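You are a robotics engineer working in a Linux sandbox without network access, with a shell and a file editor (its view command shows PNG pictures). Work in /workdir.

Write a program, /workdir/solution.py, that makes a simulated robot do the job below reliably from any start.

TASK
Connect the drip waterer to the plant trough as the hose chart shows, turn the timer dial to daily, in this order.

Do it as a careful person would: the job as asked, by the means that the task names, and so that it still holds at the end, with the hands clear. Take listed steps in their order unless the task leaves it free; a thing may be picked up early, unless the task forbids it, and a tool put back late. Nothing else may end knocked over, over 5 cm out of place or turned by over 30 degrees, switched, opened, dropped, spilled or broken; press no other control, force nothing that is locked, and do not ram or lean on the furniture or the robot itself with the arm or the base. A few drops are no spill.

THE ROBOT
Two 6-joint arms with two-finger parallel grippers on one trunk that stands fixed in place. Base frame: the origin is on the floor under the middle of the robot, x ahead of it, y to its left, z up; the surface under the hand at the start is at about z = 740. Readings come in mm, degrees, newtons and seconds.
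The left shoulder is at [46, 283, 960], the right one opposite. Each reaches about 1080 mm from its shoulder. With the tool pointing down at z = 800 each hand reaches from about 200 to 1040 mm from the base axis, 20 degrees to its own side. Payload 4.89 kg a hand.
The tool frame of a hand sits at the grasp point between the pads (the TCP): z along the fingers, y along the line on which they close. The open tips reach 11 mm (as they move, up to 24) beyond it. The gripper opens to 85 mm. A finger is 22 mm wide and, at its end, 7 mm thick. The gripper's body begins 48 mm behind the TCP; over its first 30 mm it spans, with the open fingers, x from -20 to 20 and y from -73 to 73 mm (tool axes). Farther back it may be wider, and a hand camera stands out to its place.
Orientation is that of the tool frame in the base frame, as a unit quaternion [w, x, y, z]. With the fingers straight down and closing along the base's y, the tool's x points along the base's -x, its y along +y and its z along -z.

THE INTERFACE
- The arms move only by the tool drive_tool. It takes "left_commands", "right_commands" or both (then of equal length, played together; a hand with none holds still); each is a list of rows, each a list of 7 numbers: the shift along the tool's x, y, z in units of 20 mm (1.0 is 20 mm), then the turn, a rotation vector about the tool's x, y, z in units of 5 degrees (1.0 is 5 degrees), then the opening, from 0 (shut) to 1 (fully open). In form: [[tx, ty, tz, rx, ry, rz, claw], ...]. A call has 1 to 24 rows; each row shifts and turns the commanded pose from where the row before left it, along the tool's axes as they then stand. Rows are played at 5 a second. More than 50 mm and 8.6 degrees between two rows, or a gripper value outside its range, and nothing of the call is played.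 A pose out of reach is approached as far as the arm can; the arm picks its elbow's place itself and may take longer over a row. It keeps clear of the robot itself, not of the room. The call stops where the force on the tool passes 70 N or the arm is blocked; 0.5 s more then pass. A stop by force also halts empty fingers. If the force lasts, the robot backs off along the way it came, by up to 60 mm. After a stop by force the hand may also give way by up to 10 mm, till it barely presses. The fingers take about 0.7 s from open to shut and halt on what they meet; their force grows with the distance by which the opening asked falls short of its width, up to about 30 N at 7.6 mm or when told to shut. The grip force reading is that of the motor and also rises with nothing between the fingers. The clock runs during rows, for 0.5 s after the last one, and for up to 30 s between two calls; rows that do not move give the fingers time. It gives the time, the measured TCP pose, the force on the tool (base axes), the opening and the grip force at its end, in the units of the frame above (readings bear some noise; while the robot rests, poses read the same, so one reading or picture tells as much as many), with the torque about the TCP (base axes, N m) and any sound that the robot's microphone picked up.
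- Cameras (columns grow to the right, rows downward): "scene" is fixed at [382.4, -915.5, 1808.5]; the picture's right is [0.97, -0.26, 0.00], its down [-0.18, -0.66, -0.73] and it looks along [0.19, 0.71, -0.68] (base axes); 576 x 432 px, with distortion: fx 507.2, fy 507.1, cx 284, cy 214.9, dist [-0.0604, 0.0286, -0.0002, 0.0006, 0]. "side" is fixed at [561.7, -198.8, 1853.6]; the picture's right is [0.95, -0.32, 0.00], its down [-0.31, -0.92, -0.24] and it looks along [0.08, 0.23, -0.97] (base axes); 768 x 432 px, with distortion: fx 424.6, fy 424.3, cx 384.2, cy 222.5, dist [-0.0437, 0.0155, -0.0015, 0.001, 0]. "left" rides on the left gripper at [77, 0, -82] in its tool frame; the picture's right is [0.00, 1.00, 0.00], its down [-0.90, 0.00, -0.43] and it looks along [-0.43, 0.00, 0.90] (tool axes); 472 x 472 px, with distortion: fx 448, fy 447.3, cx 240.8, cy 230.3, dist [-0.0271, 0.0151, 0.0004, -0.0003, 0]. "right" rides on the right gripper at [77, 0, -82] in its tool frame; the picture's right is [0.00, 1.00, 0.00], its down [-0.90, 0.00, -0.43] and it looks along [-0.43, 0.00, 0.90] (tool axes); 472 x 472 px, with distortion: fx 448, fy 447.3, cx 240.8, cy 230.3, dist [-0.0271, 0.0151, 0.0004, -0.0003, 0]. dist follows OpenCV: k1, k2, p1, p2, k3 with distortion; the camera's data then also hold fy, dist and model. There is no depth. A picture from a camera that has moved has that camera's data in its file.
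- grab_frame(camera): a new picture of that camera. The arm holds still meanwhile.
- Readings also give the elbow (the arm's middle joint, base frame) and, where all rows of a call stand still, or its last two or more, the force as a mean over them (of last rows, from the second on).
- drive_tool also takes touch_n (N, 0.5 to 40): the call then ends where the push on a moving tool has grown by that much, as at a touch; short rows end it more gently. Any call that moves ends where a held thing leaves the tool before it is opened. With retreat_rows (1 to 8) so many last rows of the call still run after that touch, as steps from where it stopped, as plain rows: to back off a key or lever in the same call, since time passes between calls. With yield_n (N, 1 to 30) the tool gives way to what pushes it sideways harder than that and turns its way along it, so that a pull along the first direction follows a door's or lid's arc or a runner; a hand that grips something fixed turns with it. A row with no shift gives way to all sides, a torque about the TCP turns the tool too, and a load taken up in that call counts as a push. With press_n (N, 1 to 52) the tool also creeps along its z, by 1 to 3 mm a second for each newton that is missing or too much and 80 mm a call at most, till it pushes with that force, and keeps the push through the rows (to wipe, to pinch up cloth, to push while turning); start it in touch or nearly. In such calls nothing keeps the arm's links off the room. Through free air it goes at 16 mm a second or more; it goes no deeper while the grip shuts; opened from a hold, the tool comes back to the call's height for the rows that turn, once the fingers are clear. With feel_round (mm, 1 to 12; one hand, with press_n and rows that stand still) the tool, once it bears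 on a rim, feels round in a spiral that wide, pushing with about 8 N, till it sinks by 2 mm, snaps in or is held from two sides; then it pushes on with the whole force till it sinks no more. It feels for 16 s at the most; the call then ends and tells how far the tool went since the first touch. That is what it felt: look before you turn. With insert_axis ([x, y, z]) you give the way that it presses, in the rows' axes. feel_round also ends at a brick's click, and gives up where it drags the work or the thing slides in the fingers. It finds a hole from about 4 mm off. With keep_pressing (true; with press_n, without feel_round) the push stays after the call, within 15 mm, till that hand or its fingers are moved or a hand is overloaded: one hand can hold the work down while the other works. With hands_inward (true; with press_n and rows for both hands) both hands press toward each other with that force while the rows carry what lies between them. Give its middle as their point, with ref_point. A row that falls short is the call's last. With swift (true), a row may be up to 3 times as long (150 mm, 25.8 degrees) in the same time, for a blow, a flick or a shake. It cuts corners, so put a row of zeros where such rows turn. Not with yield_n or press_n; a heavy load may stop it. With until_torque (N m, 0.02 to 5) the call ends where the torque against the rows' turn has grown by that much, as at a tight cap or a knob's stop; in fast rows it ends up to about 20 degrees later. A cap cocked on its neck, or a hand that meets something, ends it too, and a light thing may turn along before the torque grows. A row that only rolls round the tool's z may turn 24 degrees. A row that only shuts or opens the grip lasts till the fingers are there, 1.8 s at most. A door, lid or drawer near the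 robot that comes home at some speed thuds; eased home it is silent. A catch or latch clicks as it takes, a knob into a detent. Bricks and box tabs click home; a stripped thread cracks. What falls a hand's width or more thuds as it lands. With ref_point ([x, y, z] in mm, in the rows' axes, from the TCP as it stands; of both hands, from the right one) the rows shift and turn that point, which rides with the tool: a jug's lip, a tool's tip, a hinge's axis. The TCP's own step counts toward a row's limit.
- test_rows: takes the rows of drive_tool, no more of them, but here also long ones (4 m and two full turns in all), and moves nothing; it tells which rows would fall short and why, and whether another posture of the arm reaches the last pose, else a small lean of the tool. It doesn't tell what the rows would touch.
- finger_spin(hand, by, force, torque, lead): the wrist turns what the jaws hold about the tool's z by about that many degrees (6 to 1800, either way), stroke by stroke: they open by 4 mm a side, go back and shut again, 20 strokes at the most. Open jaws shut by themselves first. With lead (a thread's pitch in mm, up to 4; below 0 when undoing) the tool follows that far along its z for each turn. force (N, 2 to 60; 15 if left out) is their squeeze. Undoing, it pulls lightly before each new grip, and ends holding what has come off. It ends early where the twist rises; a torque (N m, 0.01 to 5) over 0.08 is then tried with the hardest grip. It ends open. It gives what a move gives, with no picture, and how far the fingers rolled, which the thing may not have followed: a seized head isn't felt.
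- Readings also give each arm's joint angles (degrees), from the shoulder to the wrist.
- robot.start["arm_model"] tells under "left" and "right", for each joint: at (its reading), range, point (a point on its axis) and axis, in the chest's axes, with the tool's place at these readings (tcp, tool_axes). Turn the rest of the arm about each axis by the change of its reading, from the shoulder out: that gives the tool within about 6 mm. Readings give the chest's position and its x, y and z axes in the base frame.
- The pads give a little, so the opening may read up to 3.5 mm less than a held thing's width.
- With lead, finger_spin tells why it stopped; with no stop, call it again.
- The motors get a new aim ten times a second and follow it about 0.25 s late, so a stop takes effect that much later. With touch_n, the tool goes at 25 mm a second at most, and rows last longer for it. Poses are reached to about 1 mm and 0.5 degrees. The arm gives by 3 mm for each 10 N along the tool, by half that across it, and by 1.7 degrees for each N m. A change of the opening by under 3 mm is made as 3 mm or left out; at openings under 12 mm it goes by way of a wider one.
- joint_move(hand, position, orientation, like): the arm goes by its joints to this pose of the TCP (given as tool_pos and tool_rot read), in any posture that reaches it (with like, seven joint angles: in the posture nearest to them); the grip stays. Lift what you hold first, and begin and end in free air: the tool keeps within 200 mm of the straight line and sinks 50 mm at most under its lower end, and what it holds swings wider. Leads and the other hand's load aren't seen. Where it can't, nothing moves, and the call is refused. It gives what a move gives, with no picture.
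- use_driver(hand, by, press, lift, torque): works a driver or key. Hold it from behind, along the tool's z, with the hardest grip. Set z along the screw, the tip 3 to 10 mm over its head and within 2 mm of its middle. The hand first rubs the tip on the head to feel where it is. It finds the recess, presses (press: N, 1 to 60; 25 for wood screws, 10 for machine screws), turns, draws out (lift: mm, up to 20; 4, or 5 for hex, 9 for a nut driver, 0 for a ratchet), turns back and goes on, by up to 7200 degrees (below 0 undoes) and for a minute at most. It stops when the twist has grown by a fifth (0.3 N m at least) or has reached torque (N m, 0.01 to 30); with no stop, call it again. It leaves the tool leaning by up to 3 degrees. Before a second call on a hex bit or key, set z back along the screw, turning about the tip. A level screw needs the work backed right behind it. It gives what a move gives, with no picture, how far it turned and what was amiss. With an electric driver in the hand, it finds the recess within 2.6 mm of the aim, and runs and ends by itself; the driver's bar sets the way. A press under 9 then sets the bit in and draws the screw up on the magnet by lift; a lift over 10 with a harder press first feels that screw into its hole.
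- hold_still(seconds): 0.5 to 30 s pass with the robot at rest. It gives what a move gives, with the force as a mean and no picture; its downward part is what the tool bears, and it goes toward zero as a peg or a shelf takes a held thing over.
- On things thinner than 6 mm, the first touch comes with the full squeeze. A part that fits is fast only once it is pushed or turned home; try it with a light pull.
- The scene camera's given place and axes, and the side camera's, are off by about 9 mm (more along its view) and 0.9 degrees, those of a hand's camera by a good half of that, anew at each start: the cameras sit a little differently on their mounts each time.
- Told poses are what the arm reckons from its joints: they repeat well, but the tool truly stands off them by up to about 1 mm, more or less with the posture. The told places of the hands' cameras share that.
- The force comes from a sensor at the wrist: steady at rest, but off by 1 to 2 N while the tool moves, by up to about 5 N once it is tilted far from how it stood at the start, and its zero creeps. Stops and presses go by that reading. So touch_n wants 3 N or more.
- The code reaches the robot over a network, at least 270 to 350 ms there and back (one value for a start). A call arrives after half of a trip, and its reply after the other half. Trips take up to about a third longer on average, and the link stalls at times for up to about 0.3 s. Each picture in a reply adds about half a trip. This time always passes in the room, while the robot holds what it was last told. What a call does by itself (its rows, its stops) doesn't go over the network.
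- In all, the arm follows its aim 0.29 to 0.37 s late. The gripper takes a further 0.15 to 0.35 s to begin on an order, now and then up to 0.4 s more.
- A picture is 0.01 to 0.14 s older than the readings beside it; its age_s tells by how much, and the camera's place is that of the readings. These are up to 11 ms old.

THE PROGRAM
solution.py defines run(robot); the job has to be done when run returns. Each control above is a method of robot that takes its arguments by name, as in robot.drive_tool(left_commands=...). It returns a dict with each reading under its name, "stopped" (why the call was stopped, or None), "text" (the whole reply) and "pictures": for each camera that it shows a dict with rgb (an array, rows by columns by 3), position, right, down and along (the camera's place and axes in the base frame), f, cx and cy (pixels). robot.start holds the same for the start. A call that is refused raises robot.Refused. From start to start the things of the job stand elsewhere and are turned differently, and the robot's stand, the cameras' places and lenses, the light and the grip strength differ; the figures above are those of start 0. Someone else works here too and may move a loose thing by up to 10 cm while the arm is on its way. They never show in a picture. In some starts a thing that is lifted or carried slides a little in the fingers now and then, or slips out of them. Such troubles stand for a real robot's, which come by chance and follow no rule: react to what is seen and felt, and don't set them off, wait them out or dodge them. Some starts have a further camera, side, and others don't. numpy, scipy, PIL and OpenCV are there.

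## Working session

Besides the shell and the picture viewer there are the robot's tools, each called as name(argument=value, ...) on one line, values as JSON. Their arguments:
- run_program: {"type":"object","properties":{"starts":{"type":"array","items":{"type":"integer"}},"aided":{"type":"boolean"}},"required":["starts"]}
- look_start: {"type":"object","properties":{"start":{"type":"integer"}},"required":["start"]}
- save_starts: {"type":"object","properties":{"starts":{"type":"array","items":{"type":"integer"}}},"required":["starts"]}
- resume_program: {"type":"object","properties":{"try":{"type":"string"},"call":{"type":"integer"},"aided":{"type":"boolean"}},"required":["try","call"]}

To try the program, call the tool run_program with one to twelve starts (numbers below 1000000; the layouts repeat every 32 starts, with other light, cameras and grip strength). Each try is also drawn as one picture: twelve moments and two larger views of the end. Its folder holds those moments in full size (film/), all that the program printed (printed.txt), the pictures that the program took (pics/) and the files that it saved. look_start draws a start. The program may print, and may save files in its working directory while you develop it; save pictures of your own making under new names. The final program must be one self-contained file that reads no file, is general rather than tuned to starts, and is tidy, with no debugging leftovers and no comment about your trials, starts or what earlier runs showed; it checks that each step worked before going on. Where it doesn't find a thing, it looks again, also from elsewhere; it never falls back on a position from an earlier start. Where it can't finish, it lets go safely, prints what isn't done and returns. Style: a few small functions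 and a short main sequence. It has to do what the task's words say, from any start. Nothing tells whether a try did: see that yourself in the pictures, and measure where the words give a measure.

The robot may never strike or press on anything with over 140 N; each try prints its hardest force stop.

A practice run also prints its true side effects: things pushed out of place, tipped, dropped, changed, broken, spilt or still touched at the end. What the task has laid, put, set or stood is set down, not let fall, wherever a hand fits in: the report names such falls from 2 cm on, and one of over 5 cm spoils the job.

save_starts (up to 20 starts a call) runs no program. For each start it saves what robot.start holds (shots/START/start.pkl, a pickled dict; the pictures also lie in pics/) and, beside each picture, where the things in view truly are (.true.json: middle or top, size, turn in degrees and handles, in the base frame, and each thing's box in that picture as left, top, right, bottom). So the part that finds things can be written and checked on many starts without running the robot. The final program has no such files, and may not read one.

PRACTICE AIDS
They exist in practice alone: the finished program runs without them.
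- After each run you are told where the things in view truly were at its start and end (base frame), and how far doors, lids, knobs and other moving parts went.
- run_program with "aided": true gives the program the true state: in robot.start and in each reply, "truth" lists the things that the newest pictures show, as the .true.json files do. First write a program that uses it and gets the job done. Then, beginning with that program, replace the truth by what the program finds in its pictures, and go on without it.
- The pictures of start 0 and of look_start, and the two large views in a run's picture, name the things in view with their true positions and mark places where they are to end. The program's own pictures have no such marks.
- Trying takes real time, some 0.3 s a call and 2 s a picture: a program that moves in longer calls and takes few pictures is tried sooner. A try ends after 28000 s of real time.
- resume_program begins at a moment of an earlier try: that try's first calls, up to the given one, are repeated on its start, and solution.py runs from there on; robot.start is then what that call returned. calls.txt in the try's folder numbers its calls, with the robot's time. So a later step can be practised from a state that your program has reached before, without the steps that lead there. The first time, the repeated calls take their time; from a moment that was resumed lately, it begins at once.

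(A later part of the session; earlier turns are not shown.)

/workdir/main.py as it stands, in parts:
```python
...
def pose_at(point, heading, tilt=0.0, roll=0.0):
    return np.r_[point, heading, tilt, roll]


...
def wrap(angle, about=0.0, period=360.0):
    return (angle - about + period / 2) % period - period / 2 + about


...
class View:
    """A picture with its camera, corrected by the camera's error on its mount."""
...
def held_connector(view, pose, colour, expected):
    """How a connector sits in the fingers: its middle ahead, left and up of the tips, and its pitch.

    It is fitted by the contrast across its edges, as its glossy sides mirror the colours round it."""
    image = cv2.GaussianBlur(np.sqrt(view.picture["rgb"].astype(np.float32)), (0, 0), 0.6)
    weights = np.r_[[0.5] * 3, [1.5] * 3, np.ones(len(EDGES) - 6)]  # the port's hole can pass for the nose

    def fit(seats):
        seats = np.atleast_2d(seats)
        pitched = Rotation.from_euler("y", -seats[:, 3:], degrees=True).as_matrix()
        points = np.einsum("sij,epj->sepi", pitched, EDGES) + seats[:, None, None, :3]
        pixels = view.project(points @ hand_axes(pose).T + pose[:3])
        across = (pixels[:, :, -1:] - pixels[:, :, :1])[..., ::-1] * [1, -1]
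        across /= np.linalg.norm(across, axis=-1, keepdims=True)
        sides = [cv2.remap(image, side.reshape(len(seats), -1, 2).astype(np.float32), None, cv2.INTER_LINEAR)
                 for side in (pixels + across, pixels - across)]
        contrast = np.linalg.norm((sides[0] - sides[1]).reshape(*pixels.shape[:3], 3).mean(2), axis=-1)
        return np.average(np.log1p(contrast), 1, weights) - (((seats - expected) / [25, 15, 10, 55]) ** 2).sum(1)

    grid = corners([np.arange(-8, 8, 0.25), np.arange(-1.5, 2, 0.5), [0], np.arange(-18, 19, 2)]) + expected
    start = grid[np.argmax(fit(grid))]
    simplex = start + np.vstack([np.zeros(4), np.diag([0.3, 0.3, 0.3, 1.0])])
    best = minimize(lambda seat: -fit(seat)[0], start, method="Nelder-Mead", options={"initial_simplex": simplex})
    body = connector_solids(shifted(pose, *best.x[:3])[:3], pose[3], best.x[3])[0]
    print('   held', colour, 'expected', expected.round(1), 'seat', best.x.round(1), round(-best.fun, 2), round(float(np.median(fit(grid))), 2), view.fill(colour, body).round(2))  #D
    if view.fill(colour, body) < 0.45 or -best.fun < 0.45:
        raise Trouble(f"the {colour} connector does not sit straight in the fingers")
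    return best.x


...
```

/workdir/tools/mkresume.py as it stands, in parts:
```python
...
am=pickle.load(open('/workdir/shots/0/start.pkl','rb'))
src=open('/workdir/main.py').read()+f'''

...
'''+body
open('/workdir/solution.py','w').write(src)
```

```bash
cd /workdir && cat > tools/heldtest.py <<'EOF'
import sys,re,glob,io,contextlib; sys.path[:0]=['.','tools']
import main
from main import *; from pics import pic
np.set_printoptions(precision=1,suppress=True,linewidth=170)
def pose_of(p):
    R=np.array([p['right'],p['down'],p['along']]); c,s=np.cos(np.radians(25.5)),np.sin(np.radians(25.5))
    y=R[0]; z=c*R[2]-s*R[1]; x=np.cross(y,z)
    tcp=np.array(p['position'])-77*x+82*z
    h,r,pt=Rotation.from_matrix(np.c_[x,y,z]).as_euler('ZXY',degrees=True)
    return pose_at(tcp+24*z,h,wrap(180-pt),r)
def cases(run):
    t=open(f'runs/{run}/printed.txt').read()
    cal={m[0]:np.array([float(x) for x in m[1].split()]) for m in re.findall(r'CALIB (\w+) \[([^\]]*)\]',t)}
    held=re.findall(r'held (\w+) expected \[([^\]]*)\] seat \[([^\]]*)\] ([\d.]+)',t)
    out=[]
    for f in sorted(glob.glob(f'runs/{run}/pics/*_left.png')+glob.glob(f'runs/{run}/pics/*_right.png')):
        p=pic(f); pose=pose_of(p)
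        if pose[2]<795: out.append((f,p,pose,cal[f.split('_')[-1][:-4]][:6]))
    assert len(out)==len(held),(run,len(out),len(held))
    return [(f,View(p,m,0),pose,h[0],np.array(h[1].split(),float),np.array(h[2].split(),float),float(h[3])) for (f,p,pose,m),h in zip(out,held)]
if __name__=='__main__':
  for run in sys.argv[1:]:
    for f,v,pose,c,exp,seat,sc in cases(run):
        b=io.StringIO()
        with contextlib.redirect_stdout(b):
            try: r=held_connector(v,pose,c,exp)
            except Trouble: r=None
        if r is None or np.abs(r-seat)[:3].max()>0.5 or abs(r[3]-seat[3])>1.5: print(f[5:], 'was',seat,sc,'now',b.getvalue().strip())
EOF
sed -i 's/np.arange(-1.5, 2, 0.5)/np.arange(-2.5, 3, 0.5)/' main.py; time python3 tools/heldtest.py 021_start60 021_start57 021_start33 021_start34 021_start39 021_start45 018_start16 018_start3 018_start29 015_start12 015_start26 015_start8
```

```text
021_start60/pics/073_left.png was [4.  0.3 4.4 0.4] 0.85 now held yellow expected [2.5 0.  4.2 0. ] seat [ 2.6 -0.   4.6 -0.1] 0.87 0.31 0.92
021_start60/pics/075_left.png was [4.5 0.4 4.4 0.4] 0.82 now held yellow expected [4.  0.  4.3 0. ] seat [3.1 0.1 4.4 0.1] 0.82 0.3 0.91
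021_start60/pics/105_left.png was [ 3.1 -0.5  3.8  0.2] 0.71 now held blue expected [1.3 0.  3.8 0. ] seat [ 2.4 -0.   3.8  0.1] 0.71 0.28 0.88
021_start60/pics/108_left.png was [ 3.4 -1.1  3.7  0.3] 0.69 now held blue expected [3.1 0.  3.8 0. ] seat [ 2.1 -0.5  3.9 -0. ] 0.69 0.27 0.9
021_start60/pics/149_right.png was [ 2.2  1.9  3.9 -0.2] 0.56 now held red expected [2.6 0.  3.6 0. ] seat [4.9 0.6 3.7 0.2] 0.56 0.25 0.86
021_start60/pics/151_right.png was [ 5.  -0.9  4.4  1.8] 0.43 now held red expected [2.2 0.  3.9 0. ] seat [ 1.7  0.8  3.8 -6.1] 0.53 0.24 0.86
021_start60/pics/196_right.png was [1.2 2.  3.8 0.5] 0.61 now held red expected [1.9 0.  3.8 0. ] seat [3.9 0.9 3.8 1.4] 0.6 0.25 0.87
021_start60/pics/198_right.png was [1.6 1.9 3.9 0.2] 0.56 now held red expected [1.2 0.  3.8 0. ] seat [3.7 1.  3.9 0.3] 0.55 0.24 0.82
021_start60/pics/228_right.png was [4.1 2.1 4.  0.8] 0.63 now held red expected [2.5 0.  3.9 0. ] seat [7.8 0.7 3.9 1.7] 0.59 0.23 0.87
021_start60/pics/230_right.png was [ 4.8  1.6  3.9 -0.3] 0.63 now held red expected [4.2 0.  4.  0. ] seat [ 5.6  0.5  5.  -0.3] 0.62 0.24 0.89
021_start60/pics/255_right.png was [4.  1.9 3.2 0.1] 0.66 now held blue expected [2.5 0.  3.2 0. ] seat [ 4.9  0.7  4.6 -0.2] 0.65 0.24 0.7
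021_start60/pics/257_right.png was [ 3.   2.   3.3 -1.3] 0.65 now held blue expected [4.  0.  3.2 0. ] seat [ 5.7  0.7  4.1 -0.5] 0.65 0.24 0.63
021_start60/pics/312_right.png was [3.6 2.  4.3 1.1] 0.77 now held yellow expected [1.7 0.  3.8 0. ] seat [6.5 0.8 4.6 1.3] 0.72 0.26 0.94
021_start60/pics/314_right.png was [ 3.7  1.5  4.2 -0. ] 0.8 now held yellow expected [3.7 0.  4.3 0. ] seat [6.9 0.7 4.2 0.1] 0.75 0.27 0.94
021_start57/pics/083_right.png was [0.2 0.4 3.5 0.2] 0.74 now held red expected [1.3 0.  3.6 0. ] seat [ 2.9 -0.   3.6  0.9] 0.72 0.27 0.86
021_start57/pics/085_right.png was [-0.3  0.7  3.4 -0.2] 0.72 now held red expected [0.2 0.  3.5 0. ] seat [ 2.9 -0.   3.6  0.8] 0.71 0.26 0.87
021_start57/pics/108_right.png was [0.2 0.9 3.8 0.2] 0.69 now held blue expected [2.4 0.  3.9 0. ] seat [4.4 0.3 3.1 0.6] 0.73 0.27 0.91
021_start57/pics/111_right.png was [0.4 1.  3.8 0.1] 0.75 now held blue expected [0.2 0.  3.8 0. ] seat [3.3 0.2 3.9 0.7] 0.73 0.26 0.9
021_start57/pics/134_right.png was [ 0.4  1.   3.6 -0.1] 0.84 now held yellow expected [1.7 0.  3.6 0. ] seat [3.8 0.4 3.6 0.4] 0.81 0.28 0.93
021_start57/pics/136_right.png was [ 0.5  0.9  3.5 -0. ] 0.88 now held yellow expected [0.4 0.  3.6 0. ] seat [3.  0.2 4.2 0.6] 0.86 0.29 0.92
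021_start57/pics/166_right.png was [3.1 1.2 3.7 0.3] 0.67 now held red expected [2.6 0.  3.7 0. ] seat [5.5 0.4 4.3 0.9] 0.66 0.27 0.93
021_start57/pics/168_right.png was [3.5 0.5 3.6 0. ] 0.72 now held red expected [3.1 0.  3.7 0. ] seat [6.3 0.1 3.8 0.7] 0.7 0.28 0.91
021_start57/pics/210_right.png was [3.1 0.9 3.8 0.1] 0.95 now held yellow expected [1.8 0.  3.7 0. ] seat [4.6 0.4 4.7 0.3] 0.94 0.3 0.95
021_start57/pics/212_right.png was [ 3.3  1.4  3.6 -0.3] 0.98 now held yellow expected [3.2 0.  3.7 0. ] seat [5.3 0.4 4.2 0.2] 0.97 0.32 0.94
021_start57/pics/237_right.png was [2.4 0.5 3.6 0.1] 0.79 now held blue expected [1.6 0.  3.6 0. ] seat [5.4 0.2 3.7 0.8] 0.77 0.27 0.74
021_start57/pics/239_right.png was [2.6 0.7 3.6 0.1] 0.83 now held blue expected [2.4 0.  3.6 0. ] seat [5.4 0.3 3.6 0.6] 0.81 0.27 0.64
021_start33/pics/116_left.png was [ 4.1 -0.6  3.9 -0.3] 0.7 now held blue expected [2.4 0.  4.  0. ] seat [ 3.2 -0.4  4.  -0.3] 0.71 0.24 0.89
021_start33/pics/199_right.png was [ 4.4 -0.3  4.3 -0.1] 0.99 now held yellow expected [5.3 0.  4.4 0. ] seat [5.1 0.5 4.3 0.4] 1.01 0.32 0.92
021_start33/pics/224_right.png was [ 3.6 -0.   4.7  0.4] 0.82 now held blue expected [2.3 0.  4.4 0. ] seat [4.7 0.5 4.3 1. ] 0.8 0.28 0.76
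021_start33/pics/226_right.png was [ 3.2 -0.1  4.5 -0.3] 0.81 now held blue expected [3.6 0.  4.7 0. ] seat [4.6 0.5 4.4 0.1] 0.83 0.28 0.66
021_start33/pics/481_right.png was [ 4.8 -0.   3.6 -0.6] 0.74 now held red expected [1.9 0.  3.8 0. ] seat [5.4 0.5 3.9 0.1] 0.74 0.28 0.86
021_start33/pics/483_right.png was [ 4.8 -0.6  3.6 -0.2] 0.75 now held red expected [4.7 0.  3.7 0. ] seat [5.6 0.4 3.7 0.6] 0.78 0.3 0.86
021_start34/pics/069_right.png was [ 2.4  0.8  4.7 -0.6] 0.92 now held yellow expected [1.6 0.  4.4 0. ] seat [ 3.6 -0.   4.4  0.3] 0.88 0.31 0.93
021_start34/pics/071_right.png was [2.5 0.6 4.7 0.5] 0.95 now held yellow expected [2.4 0.  4.7 0. ] seat [ 2.2 -0.1  5.3  0.9] 0.94 0.32 0.9
021_start34/pics/155_right.png was [ 4.3  1.1  4.6 -0.6] 0.76 now held red expected [2.6 0.  3.7 0. ] seat [6.6 0.1 3.8 0.8] 0.71 0.28 0.89
021_start34/pics/157_right.png was [3.3 0.9 4.6 0. ] 0.8 now held red expected [4.2 0.  4.6 0. ] seat [ 5.2 -0.   4.6  1. ] 0.8 0.29 0.86
021_start34/pics/177_right.png was [4.6 0.7 4.  0.3] 0.96 now held yellow expected [1.4 0.  3.9 0. ] seat [ 3.3 -0.1  5.6  0.4] 0.94 0.31 0.93
021_start34/pics/179_right.png was [4.8 1.  4.1 0.1] 1.01 now held yellow expected [4.6 0.  4.  0. ] seat [ 5.7 -0.   4.   1.1] 0.98 0.33 0.93
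021_start34/pics/201_right.png was [3.1 0.9 4.3 2.8] 0.91 now held blue expected [2.2 0.  4.2 0. ] seat [ 3.1 -0.1  5.4  3.5] 0.89 0.28 0.82
021_start34/pics/203_right.png was [4.1 1.  4.  0.6] 0.89 now held blue expected [3.3 0.  4.1 0. ] seat [5.2 0.1 4.  1.1] 0.89 0.29 0.74
021_start39/pics/167_right.png was [ 3.4 -1.1  2.2  0.3] 0.69 now held red expected [2.3 0.  2.3 0. ] seat [6.1 0.  2.1 1.1] 0.66 0.29 0.77
021_start39/pics/169_right.png was [ 3.5 -1.2  2.2  0.8] 0.66 now held red expected [3.4 0.  2.2 0. ] seat [ 6.1 -0.1  2.2  1.2] 0.64 0.28 0.9
021_start39/pics/207_right.png was [ 2.7 -1.   2.   0.3] 0.76 now held yellow expected [2.1 0.  2.  0. ] seat [1.9 0.  2.  8.2] 0.71 0.34 0.87
021_start39/pics/209_right.png was [ 4.  -0.6  2.   1. ] 0.74 now held yellow expected [2.7 0.  1.9 0. ] seat [ 6.  -0.   1.8  1.6] 0.71 0.33 0.91
021_start39/pics/281_right.png was [ 2.8 -0.9  2.3  2.4] 0.64 now held blue expected [2.5 0.  2.3 0. ] seat [ 5.8 -0.   2.4  2.6] 0.63 0.29 0.66
021_start39/pics/283_right.png was [ 4.  -0.8  2.  -0.7] 0.61 now held blue expected [2.9 0.  2.2 0. ] seat [ 3.8  0.1  2.9 -0.7] 0.61 0.27 0.64
021_start45/pics/061_right.png was [2.1 0.9 3.7 0.6] 0.92 now held yellow expected [2.4 0.  3.8 0. ] seat [ 4.1 -0.2  4.   0.7] 0.91 0.32 0.94
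021_start45/pics/064_right.png was [1.6 0.9 3.7 0.5] 0.94 now held yellow expected [2.2 0.  3.7 0. ] seat [ 4.5 -0.1  3.7  0.9] 0.92 0.31 0.94
021_start45/pics/090_right.png was [1.6 0.7 4.  0. ] 0.73 now held blue expected [2.4 0.  3.9 0. ] seat [3.9 0.1 4.  0.1] 0.74 0.28 0.91
021_start45/pics/092_right.png was [ 2.1  0.9  3.8 -0.1] 0.72 now held blue expected [1.6 0.  4.  0. ] seat [ 3.8 -0.1  4.   0.4] 0.73 0.28 0.94
021_start45/pics/115_right.png was [2.1 0.7 3.7 2.6] 0.71 now held red expected [2.  0.  3.7 0. ] seat [ 3.6 -0.5  4.1  3. ] 0.71 0.28 0.91
021_start45/pics/117_right.png was [1.9 0.9 3.6 0.1] 0.76 now held red expected [2.3 0.  3.6 0. ] seat [ 4.3 -0.5  3.6  0.9] 0.77 0.28 0.9
021_start45/pics/144_right.png was [ 4.5  1.   3.9 -0. ] 0.84 now held red expected [2.8 0.  4.  0. ] seat [ 6.9 -0.2  3.9  0.2] 0.82 0.28 0.91
021_start45/pics/146_right.png was [ 4.1  1.2  4.1 -0.1] 0.88 now held red expected [4.5 0.  4.  0. ] seat [ 6.8 -0.2  3.9  0.3] 0.86 0.29 0.93
021_start45/pics/184_right.png was [3.2 0.8 3.8 0.7] 0.9 now held blue expected [1.7 0.  3.8 0. ] seat [ 3.6 -0.2  5.2  0.6] 0.88 0.27 0.81
021_start45/pics/186_right.png was [ 3.   1.   4.  -0.4] 0.96 now held blue expected [3.3 0.  3.7 0. ] seat [ 4.1 -0.1  4.8  0. ] 0.94 0.28 0.8
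021_start45/pics/206_right.png was [4.7 0.9 3.9 0.3] 1.04 now held yellow expected [2.4 0.  3.9 0. ] seat [ 4.9 -0.1  5.   0.4] 1.03 0.31 0.95
021_start45/pics/208_right.png was [4.6 1.  3.9 0. ] 1.07 now held yellow expected [4.7 0.  3.9 0. ] seat [ 6.5 -0.3  4.   0.6] 1.04 0.32 0.96
018_start16/pics/071_left.png was [ 2.7  0.3  2.8 -0.1] 0.69 now held blue expected [1.9 0.  3.3 0. ] seat [ 2.1  0.4  3.  -0.2] 0.69 0.28 0.88
018_start16/pics/159_right.png was [ 2.1 -1.3  3.4  0.3] 0.86 now held blue expected [2.1 0.  3.3 0. ] seat [4.5 0.3 3.  1.2] 0.85 0.25 0.76
018_start16/pics/161_right.png was [ 2.7 -1.1  3.4 -0.1] 0.89 now held blue expected [2.1 0.  3.4 0. ] seat [3.6 0.1 3.5 0.4] 0.9 0.26 0.76
018_start16/pics/184_right.png was [ 2.5 -0.9  2.6  0.7] 0.98 now held yellow expected [2.2 0.  2.6 0. ] seat [3.5 0.2 2.8 1.4] 0.96 0.27 0.94
018_start16/pics/187_right.png was [ 2.1 -1.2  2.4 -0.4] 1.04 now held yellow expected [2.5 0.  2.6 0. ] seat [3.6 0.2 2.6 0.4] 1.04 0.31 0.94
018_start16/pics/211_right.png was [ 3.1 -1.1  3.4  0.2] 0.84 now held red expected [1.8 0.  3.4 0. ] seat [4.9 0.4 3.2 1.2] 0.81 0.24 0.9
018_start16/pics/213_right.png was [ 3.4 -0.5  3.4  0.3] 0.89 now held red expected [3.1 0.  3.4 0. ] seat [4.1 0.1 3.7 0.9] 0.88 0.26 0.94
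018_start3/pics/119_left.png was [ 1.7 -0.5  3.5 -0. ] 0.76 now held blue expected [2.5 0.  3.5 0. ] seat [ 2.3 -0.5  3.5 -0. ] 0.77 0.3 0.89
018_start3/pics/189_right.png was [ 2.  -1.2  3.8  4.6] 0.88 now held blue expected [2.7 0.  3.9 0. ] seat [ 5.6 -0.6  3.9  5.9] 0.86 0.28 0.82
018_start3/pics/191_right.png was [ 2.6 -1.1  3.5 -0.5] 0.88 now held blue expected [2.3 0.  3.7 0. ] seat [ 5.4 -0.6  3.7  0.2] 0.86 0.27 0.76
018_start3/pics/279_right.png was [ 2.1 -1.1  4.  -3.4] 0.71 now held red expected [1.7 0.  4.  0. ] seat [ 5.4 -0.4  4.1 -2.8] 0.69 0.26 0.82
018_start3/pics/281_right.png was [ 3.7 -1.1  4.  -0.2] 0.76 now held red expected [1.8 0.  4.1 0. ] seat [ 5.5 -0.4  4.1  0.2] 0.74 0.28 0.88
018_start3/pics/335_right.png was [ 2.8 -1.4  3.5 -2.7] 0.97 now held yellow expected [2.4 0.  3.6 0. ] seat [ 6.1 -0.4  3.7 -2.1] 0.94 0.32 0.92
018_start3/pics/337_right.png was [ 2.2 -1.1  3.4 -0.3] 0.98 now held yellow expected [2.6 0.  3.6 0. ] seat [ 5.4 -0.5  4.2  0.1] 0.94 0.32 0.93
018_start29/pics/097_right.png was [1.2 1.1 2.5 0.7] 0.85 now held blue expected [2.1 0.  1.4 0. ] seat [5.  0.2 1.4 1.7] 0.8 0.34 0.89
018_start29/pics/099_right.png was [0.6 1.3 2.6 0.1] 0.91 now held blue expected [1.2 0.  2.5 0. ] seat [2.  0.1 2.9 0. ] 0.92 0.36 0.86
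018_start29/pics/167_left.png was [2.7 0.8 3.  0.4] 0.73 now held red expected [2.1 0.  3.  0. ] seat [2.2 0.7 3.1 0.4] 0.73 0.3 0.83
018_start29/pics/196_right.png was [ 2.7 -0.   2.8  4.1] 0.85 now held red expected [2.3 0.  2.8 0. ] seat [ 5.7 -0.   3.   5.1] 0.84 0.27 0.95
018_start29/pics/198_right.png was [2.8 0.3 2.6 0. ] 0.87 now held red expected [2.9 0.  2.6 0. ] seat [ 5.8 -0.1  2.6  1.1] 0.85 0.26 0.93
018_start29/pics/223_right.png was [2.7 0.  3.3 0.5] 0.82 now held blue expected [1.9 0.  3.3 0. ] seat [ 5.1 -0.1  3.9  1.1] 0.81 0.27 0.61
018_start29/pics/225_right.png was [ 2.8  0.   2.9 -0.4] 0.89 now held blue expected [2.7 0.  3.2 0. ] seat [ 5.8 -0.1  3.2  0.2] 0.88 0.29 0.64
018_start29/pics/270_right.png was [ 2.5  0.1  2.2 -1.7] 0.96 now held yellow expected [2.3 0.  2.1 0. ] seat [ 6.8 -0.2  1.8 -0.6] 0.97 0.31 0.97
018_start29/pics/272_right.png was [ 2.8 -0.3  2.1  0.9] 1.03 now held yellow expected [2.5 0.  2.2 0. ] seat [ 6.6 -0.1  2.1  1.3] 1.03 0.33 0.97
015_start12/pics/087_left.png was [ 2.5  0.6  4.3 -0.1] 0.77 now held red expected [2.2 0.  3.7 0. ] seat [2.6 0.5 3.8 0.1] 0.76 0.26 0.87
015_start12/pics/089_left.png was [2.6 0.7 4.3 0.1] 0.72 now held red expected [2.5 0.  4.3 0. ] seat [ 1.9  0.5  4.3 -0. ] 0.72 0.25 0.88
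015_start12/pics/117_right.png was [0.7 2.1 4.2 0.5] 0.81 now held yellow expected [1.6 0.  3.7 0. ] seat [4.9 1.6 3.7 1. ] 0.79 0.28 0.92
015_start12/pics/119_right.png was [ 0.1  1.9  4.6 -0.5] 0.8 now held yellow expected [0.7 0.  4.2 0. ] seat [3.7 1.5 4.3 0.7] 0.76 0.28 0.91
015_start12/pics/151_left.png was [3.3 0.2 3.9 0.7] 0.7 now held blue expected [1.8 0.  3.8 0. ] seat [1.9 0.1 3.8 0.3] 0.7 0.25 0.94
015_start12/pics/194_right.png was [ 2.   1.9  2.9 -0.3] 0.75 now held blue expected [2.  0.  2.9 0. ] seat [6.1 1.5 2.9 0.4] 0.75 0.27 0.71
015_start12/pics/196_right.png was [ 0.3  2.1  3.9 -0.8] 0.71 now held blue expected [2.  0.  2.9 0. ] seat [6.1 1.5 2.9 0.4] 0.73 0.26 0.65
015_start12/pics/217_right.png was [2.7 1.8 3.5 8.3] 0.59 now held red expected [1.9 0.  3.5 0. ] seat [ 5.1  1.7  3.4 10. ] 0.59 0.27 0.87
015_start12/pics/219_right.png was [ 4.7  2.   3.2 -7.6] 0.66 now held red expected [3.1 0.  3.  0. ] seat [ 7.5  1.5  2.7 -7. ] 0.64 0.24 0.91
015_start12/pics/239_right.png was [ 2.4  2.3  4.4 -0.8] 0.87 now held yellow expected [2.2 0.  3.8 0. ] seat [7.3 1.6 3.8 0.4] 0.85 0.3 0.94
015_start12/pics/241_right.png was [ 2.4  1.9  4.3 -0.3] 0.92 now held yellow expected [2.4 0.  4.4 0. ] seat [6.2 1.6 4.3 0.4] 0.9 0.3 0.94
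015_start26/pics/091_right.png was [3.9 1.5 3.6 0. ] 0.94 now held yellow expected [2.5 0.  3.5 0. ] seat [4.8 0.6 3.5 0.6] 0.93 0.32 0.95
015_start26/pics/094_right.png was [ 3.7  1.3  3.5 -0.1] 0.94 now held yellow expected [3.9 0.  3.6 0. ] seat [4.5 0.6 3.6 0.6] 0.94 0.33 0.94
015_start26/pics/164_right.png was [ 3.1  1.4  3.2 -0.2] 0.72 now held blue expected [1.4 0.  3.3 0. ] seat [3.8 0.7 3.2 0.5] 0.75 0.3 0.92
015_start26/pics/166_right.png was [3.2 1.1 3.1 0.4] 0.78 now held blue expected [3.1 0.  3.2 0. ] seat [3.9 0.3 3.1 1.1] 0.78 0.31 0.95
015_start26/pics/215_right.png was [ 3.5  1.1  4.7 -0.9] 0.78 now held red expected [2.1 0.  3.6 0. ] seat [6.3 0.8 3.8 0.2] 0.75 0.3 0.92
015_start26/pics/217_right.png was [ 3.   1.3  4.7 -0.1] 0.82 now held red expected [3.4 0.  4.8 0. ] seat [4.7 0.7 4.7 0.9] 0.82 0.3 0.9
015_start26/pics/241_right.png was [4.8 2.  3.8 0.1] 0.81 now held blue expected [2.  0.  3.6 0. ] seat [5.2 0.5 4.2 0.6] 0.81 0.28 0.82
015_start26/pics/243_right.png was [ 4.5  1.7  3.7 -0.4] 0.83 now held blue expected [4.8 0.  3.8 0. ] seat [5.7 0.6 3.8 0.4] 0.85 0.29 0.77
015_start26/pics/285_right.png was [ 5.9  1.8  3.5 -0.2] 0.97 now held yellow expected [2.3 0.  3.5 0. ] seat [6.4 0.5 3.5 0.4] 0.99 0.31 0.97
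015_start26/pics/287_right.png was [5.6 1.8 3.5 0.2] 1.07 now held yellow expected [5.8 0.  3.5 0. ] seat [6.4 0.5 3.5 0.8] 1.08 0.35 0.97
015_start8/pics/058_right.png was [ 2.1  0.5  4.  -3. ] 0.78 now held blue expected [1.4 0.  4.1 0. ] seat [ 5.7  0.5  4.  -2. ] 0.78 0.32 0.84
015_start8/pics/060_right.png was [ 2.2  0.4  4.  -0.1] 0.79 now held blue expected [1.8 0.  4.1 0. ] seat [5.6 0.3 4.3 0.8] 0.77 0.34 0.89
015_start8/pics/091_right.png was [ 4.  -0.4  3.1  0.2] 0.9 now held yellow expected [2.7 0.  3.1 0. ] seat [4.8 0.5 4.7 0.2] 0.87 0.34 0.93
015_start8/pics/093_right.png was [ 3.3 -0.6  3.1  0.2] 0.89 now held yellow expected [4.  0.  3.1 0. ] seat [7.3 0.4 3.2 0.3] 0.85 0.33 0.94
015_start8/pics/121_right.png was [ 2.9 -0.5  3.7  0.4] 0.8 now held red expected [2.1 0.  3.7 0. ] seat [6.7 0.5 3.7 1.4] 0.76 0.3 0.88
015_start8/pics/124_right.png was [ 3.1 -0.5  3.5 -0.2] 0.76 now held red expected [3.  0.  3.7 0. ] seat [6.5 0.5 3.8 0.5] 0.73 0.3 0.88
015_start8/pics/153_right.png was [ 1.  -0.6  3.2  0.3] 0.9 now held red expected [2.  0.  3.3 0. ] seat [4.4 0.5 3.1 0.9] 0.91 0.29 0.93
015_start8/pics/155_right.png was [ 1.1 -0.6  3.1  0.2] 0.95 now held red expected [1.  0.  3.2 0. ] seat [4.  0.5 3.2 1.1] 0.94 0.31 0.89
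015_start8/pics/180_right.png was [ 1.1 -0.4  3.4 -0.4] 0.87 now held blue expected [1.8 0.  3.8 0. ] seat [3.3 0.6 3.9 0.5] 0.88 0.28 0.8
015_start8/pics/182_right.png was [ 1.3 -0.6  3.3  0.2] 0.93 now held blue expected [1.1 0.  3.4 0. ] seat [4.3 0.5 3.2 1.2] 0.93 0.29 0.73
015_start8/pics/221_right.png was [ 1.  -1.   3.8  0.7] 1.1 now held yellow expected [1.7 0.  3.7 0. ] seat [4.  0.4 3.9 1.7] 1.08 0.31 0.96
015_start8/pics/223_right.png was [ 0.4 -1.   3.7  0.2] 1.17 now held yellow expected [1.1 0.  3.8 0. ] seat [2.4 0.3 5.  0.8] 1.15 0.34 0.93
real	1m44.794s
user	1m37.993s
sys	0m9.700s
```

```bash
cd /workdir && cat > /tmp/ht2.py <<'EOF'
import sys,io,contextlib; sys.path[:0]=['.','tools']
import heldtest, numpy as np, types
src=open('main.py').read().replace('-best.fun < 0.45','-best.fun < 0.0')
def variant(g):
    m=types.ModuleType('m'+g); sys.modules[m.__name__]=m; exec(src.replace('np.arange(-2.5, 3, 0.5)',g),m.__dict__); return m
A,B=variant('np.arange(-1.5,2,0.5)'),variant('np.arange(-4.5,5,0.5)')
n=bad=0
for run in sys.argv[1:]:
    for f,v,pose,c,exp,seat,sc in heldtest.cases(run):
        with contextlib.redirect_stdout(io.StringIO()):
            a,b=A.held_connector(v,pose,c,exp),B.held_connector(v,pose,c,exp)
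        n+=1
        if abs(a[1]-b[1])>0.7: bad+=1; print(f[5:],a.round(1),b.round(1))
print(n,bad)
EOF
python3 /tmp/ht2.py 021_start60 021_start57 021_start33 021_start34 021_start39 021_start45 018_start16 018_start3 018_start29 015_start12 015_start26 015_start8
```

```text
146 0
```

```bash
cd /workdir && python3 - <<'EOF'
s=open('main.py').read()
def rep(a,b):
    global s
    assert s.count(a)==1,(a,s.count(a))
    s=s.replace(a,b)
rep('np.arange(-2.5, 3, 0.5)','np.arange(-3, 3.5, 0.5)')
rep('-best.fun < 0.45','-best.fun < 0.4')
open('main.py','w').write(s)
EOF
cat > tools/dev.py <<'EOF'
"""solution.py with the debug lines going to log.txt"""
src=open('/workdir/main.py').read()
src='\n'.join(l.replace('print(','dbg(') if l.endswith('#D') else l.replace('print(','both(') for l in src.split('\n'))
src+='''

def dbg(*a):
    with open('log.txt', 'a') as f: print(*a, file=f)


def both(*a):
    dbg(*a); print(*a)
'''
open('/workdir/solution.py','w').write(src)
EOF
cat > tools/log.sh <<'EOF'
#!/bin/bash
f=$(ls $1/log.txt $1/*/log.txt $1/printed.txt 2>/dev/null | grep log.txt | head -1); f=${f:-$1/printed.txt}
grep -v -e 'stopped in row .*changed by as much' -e '^   hole' -e '^   held' -e in_port -e '^   connector' "$f" | sed -e "s/; the commanded pose is now the measured one//" | cut -c1-${2:-190}
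EOF
python3 tools/dev.py; python3 -m py_compile solution.py
```

```text
(no output)
```

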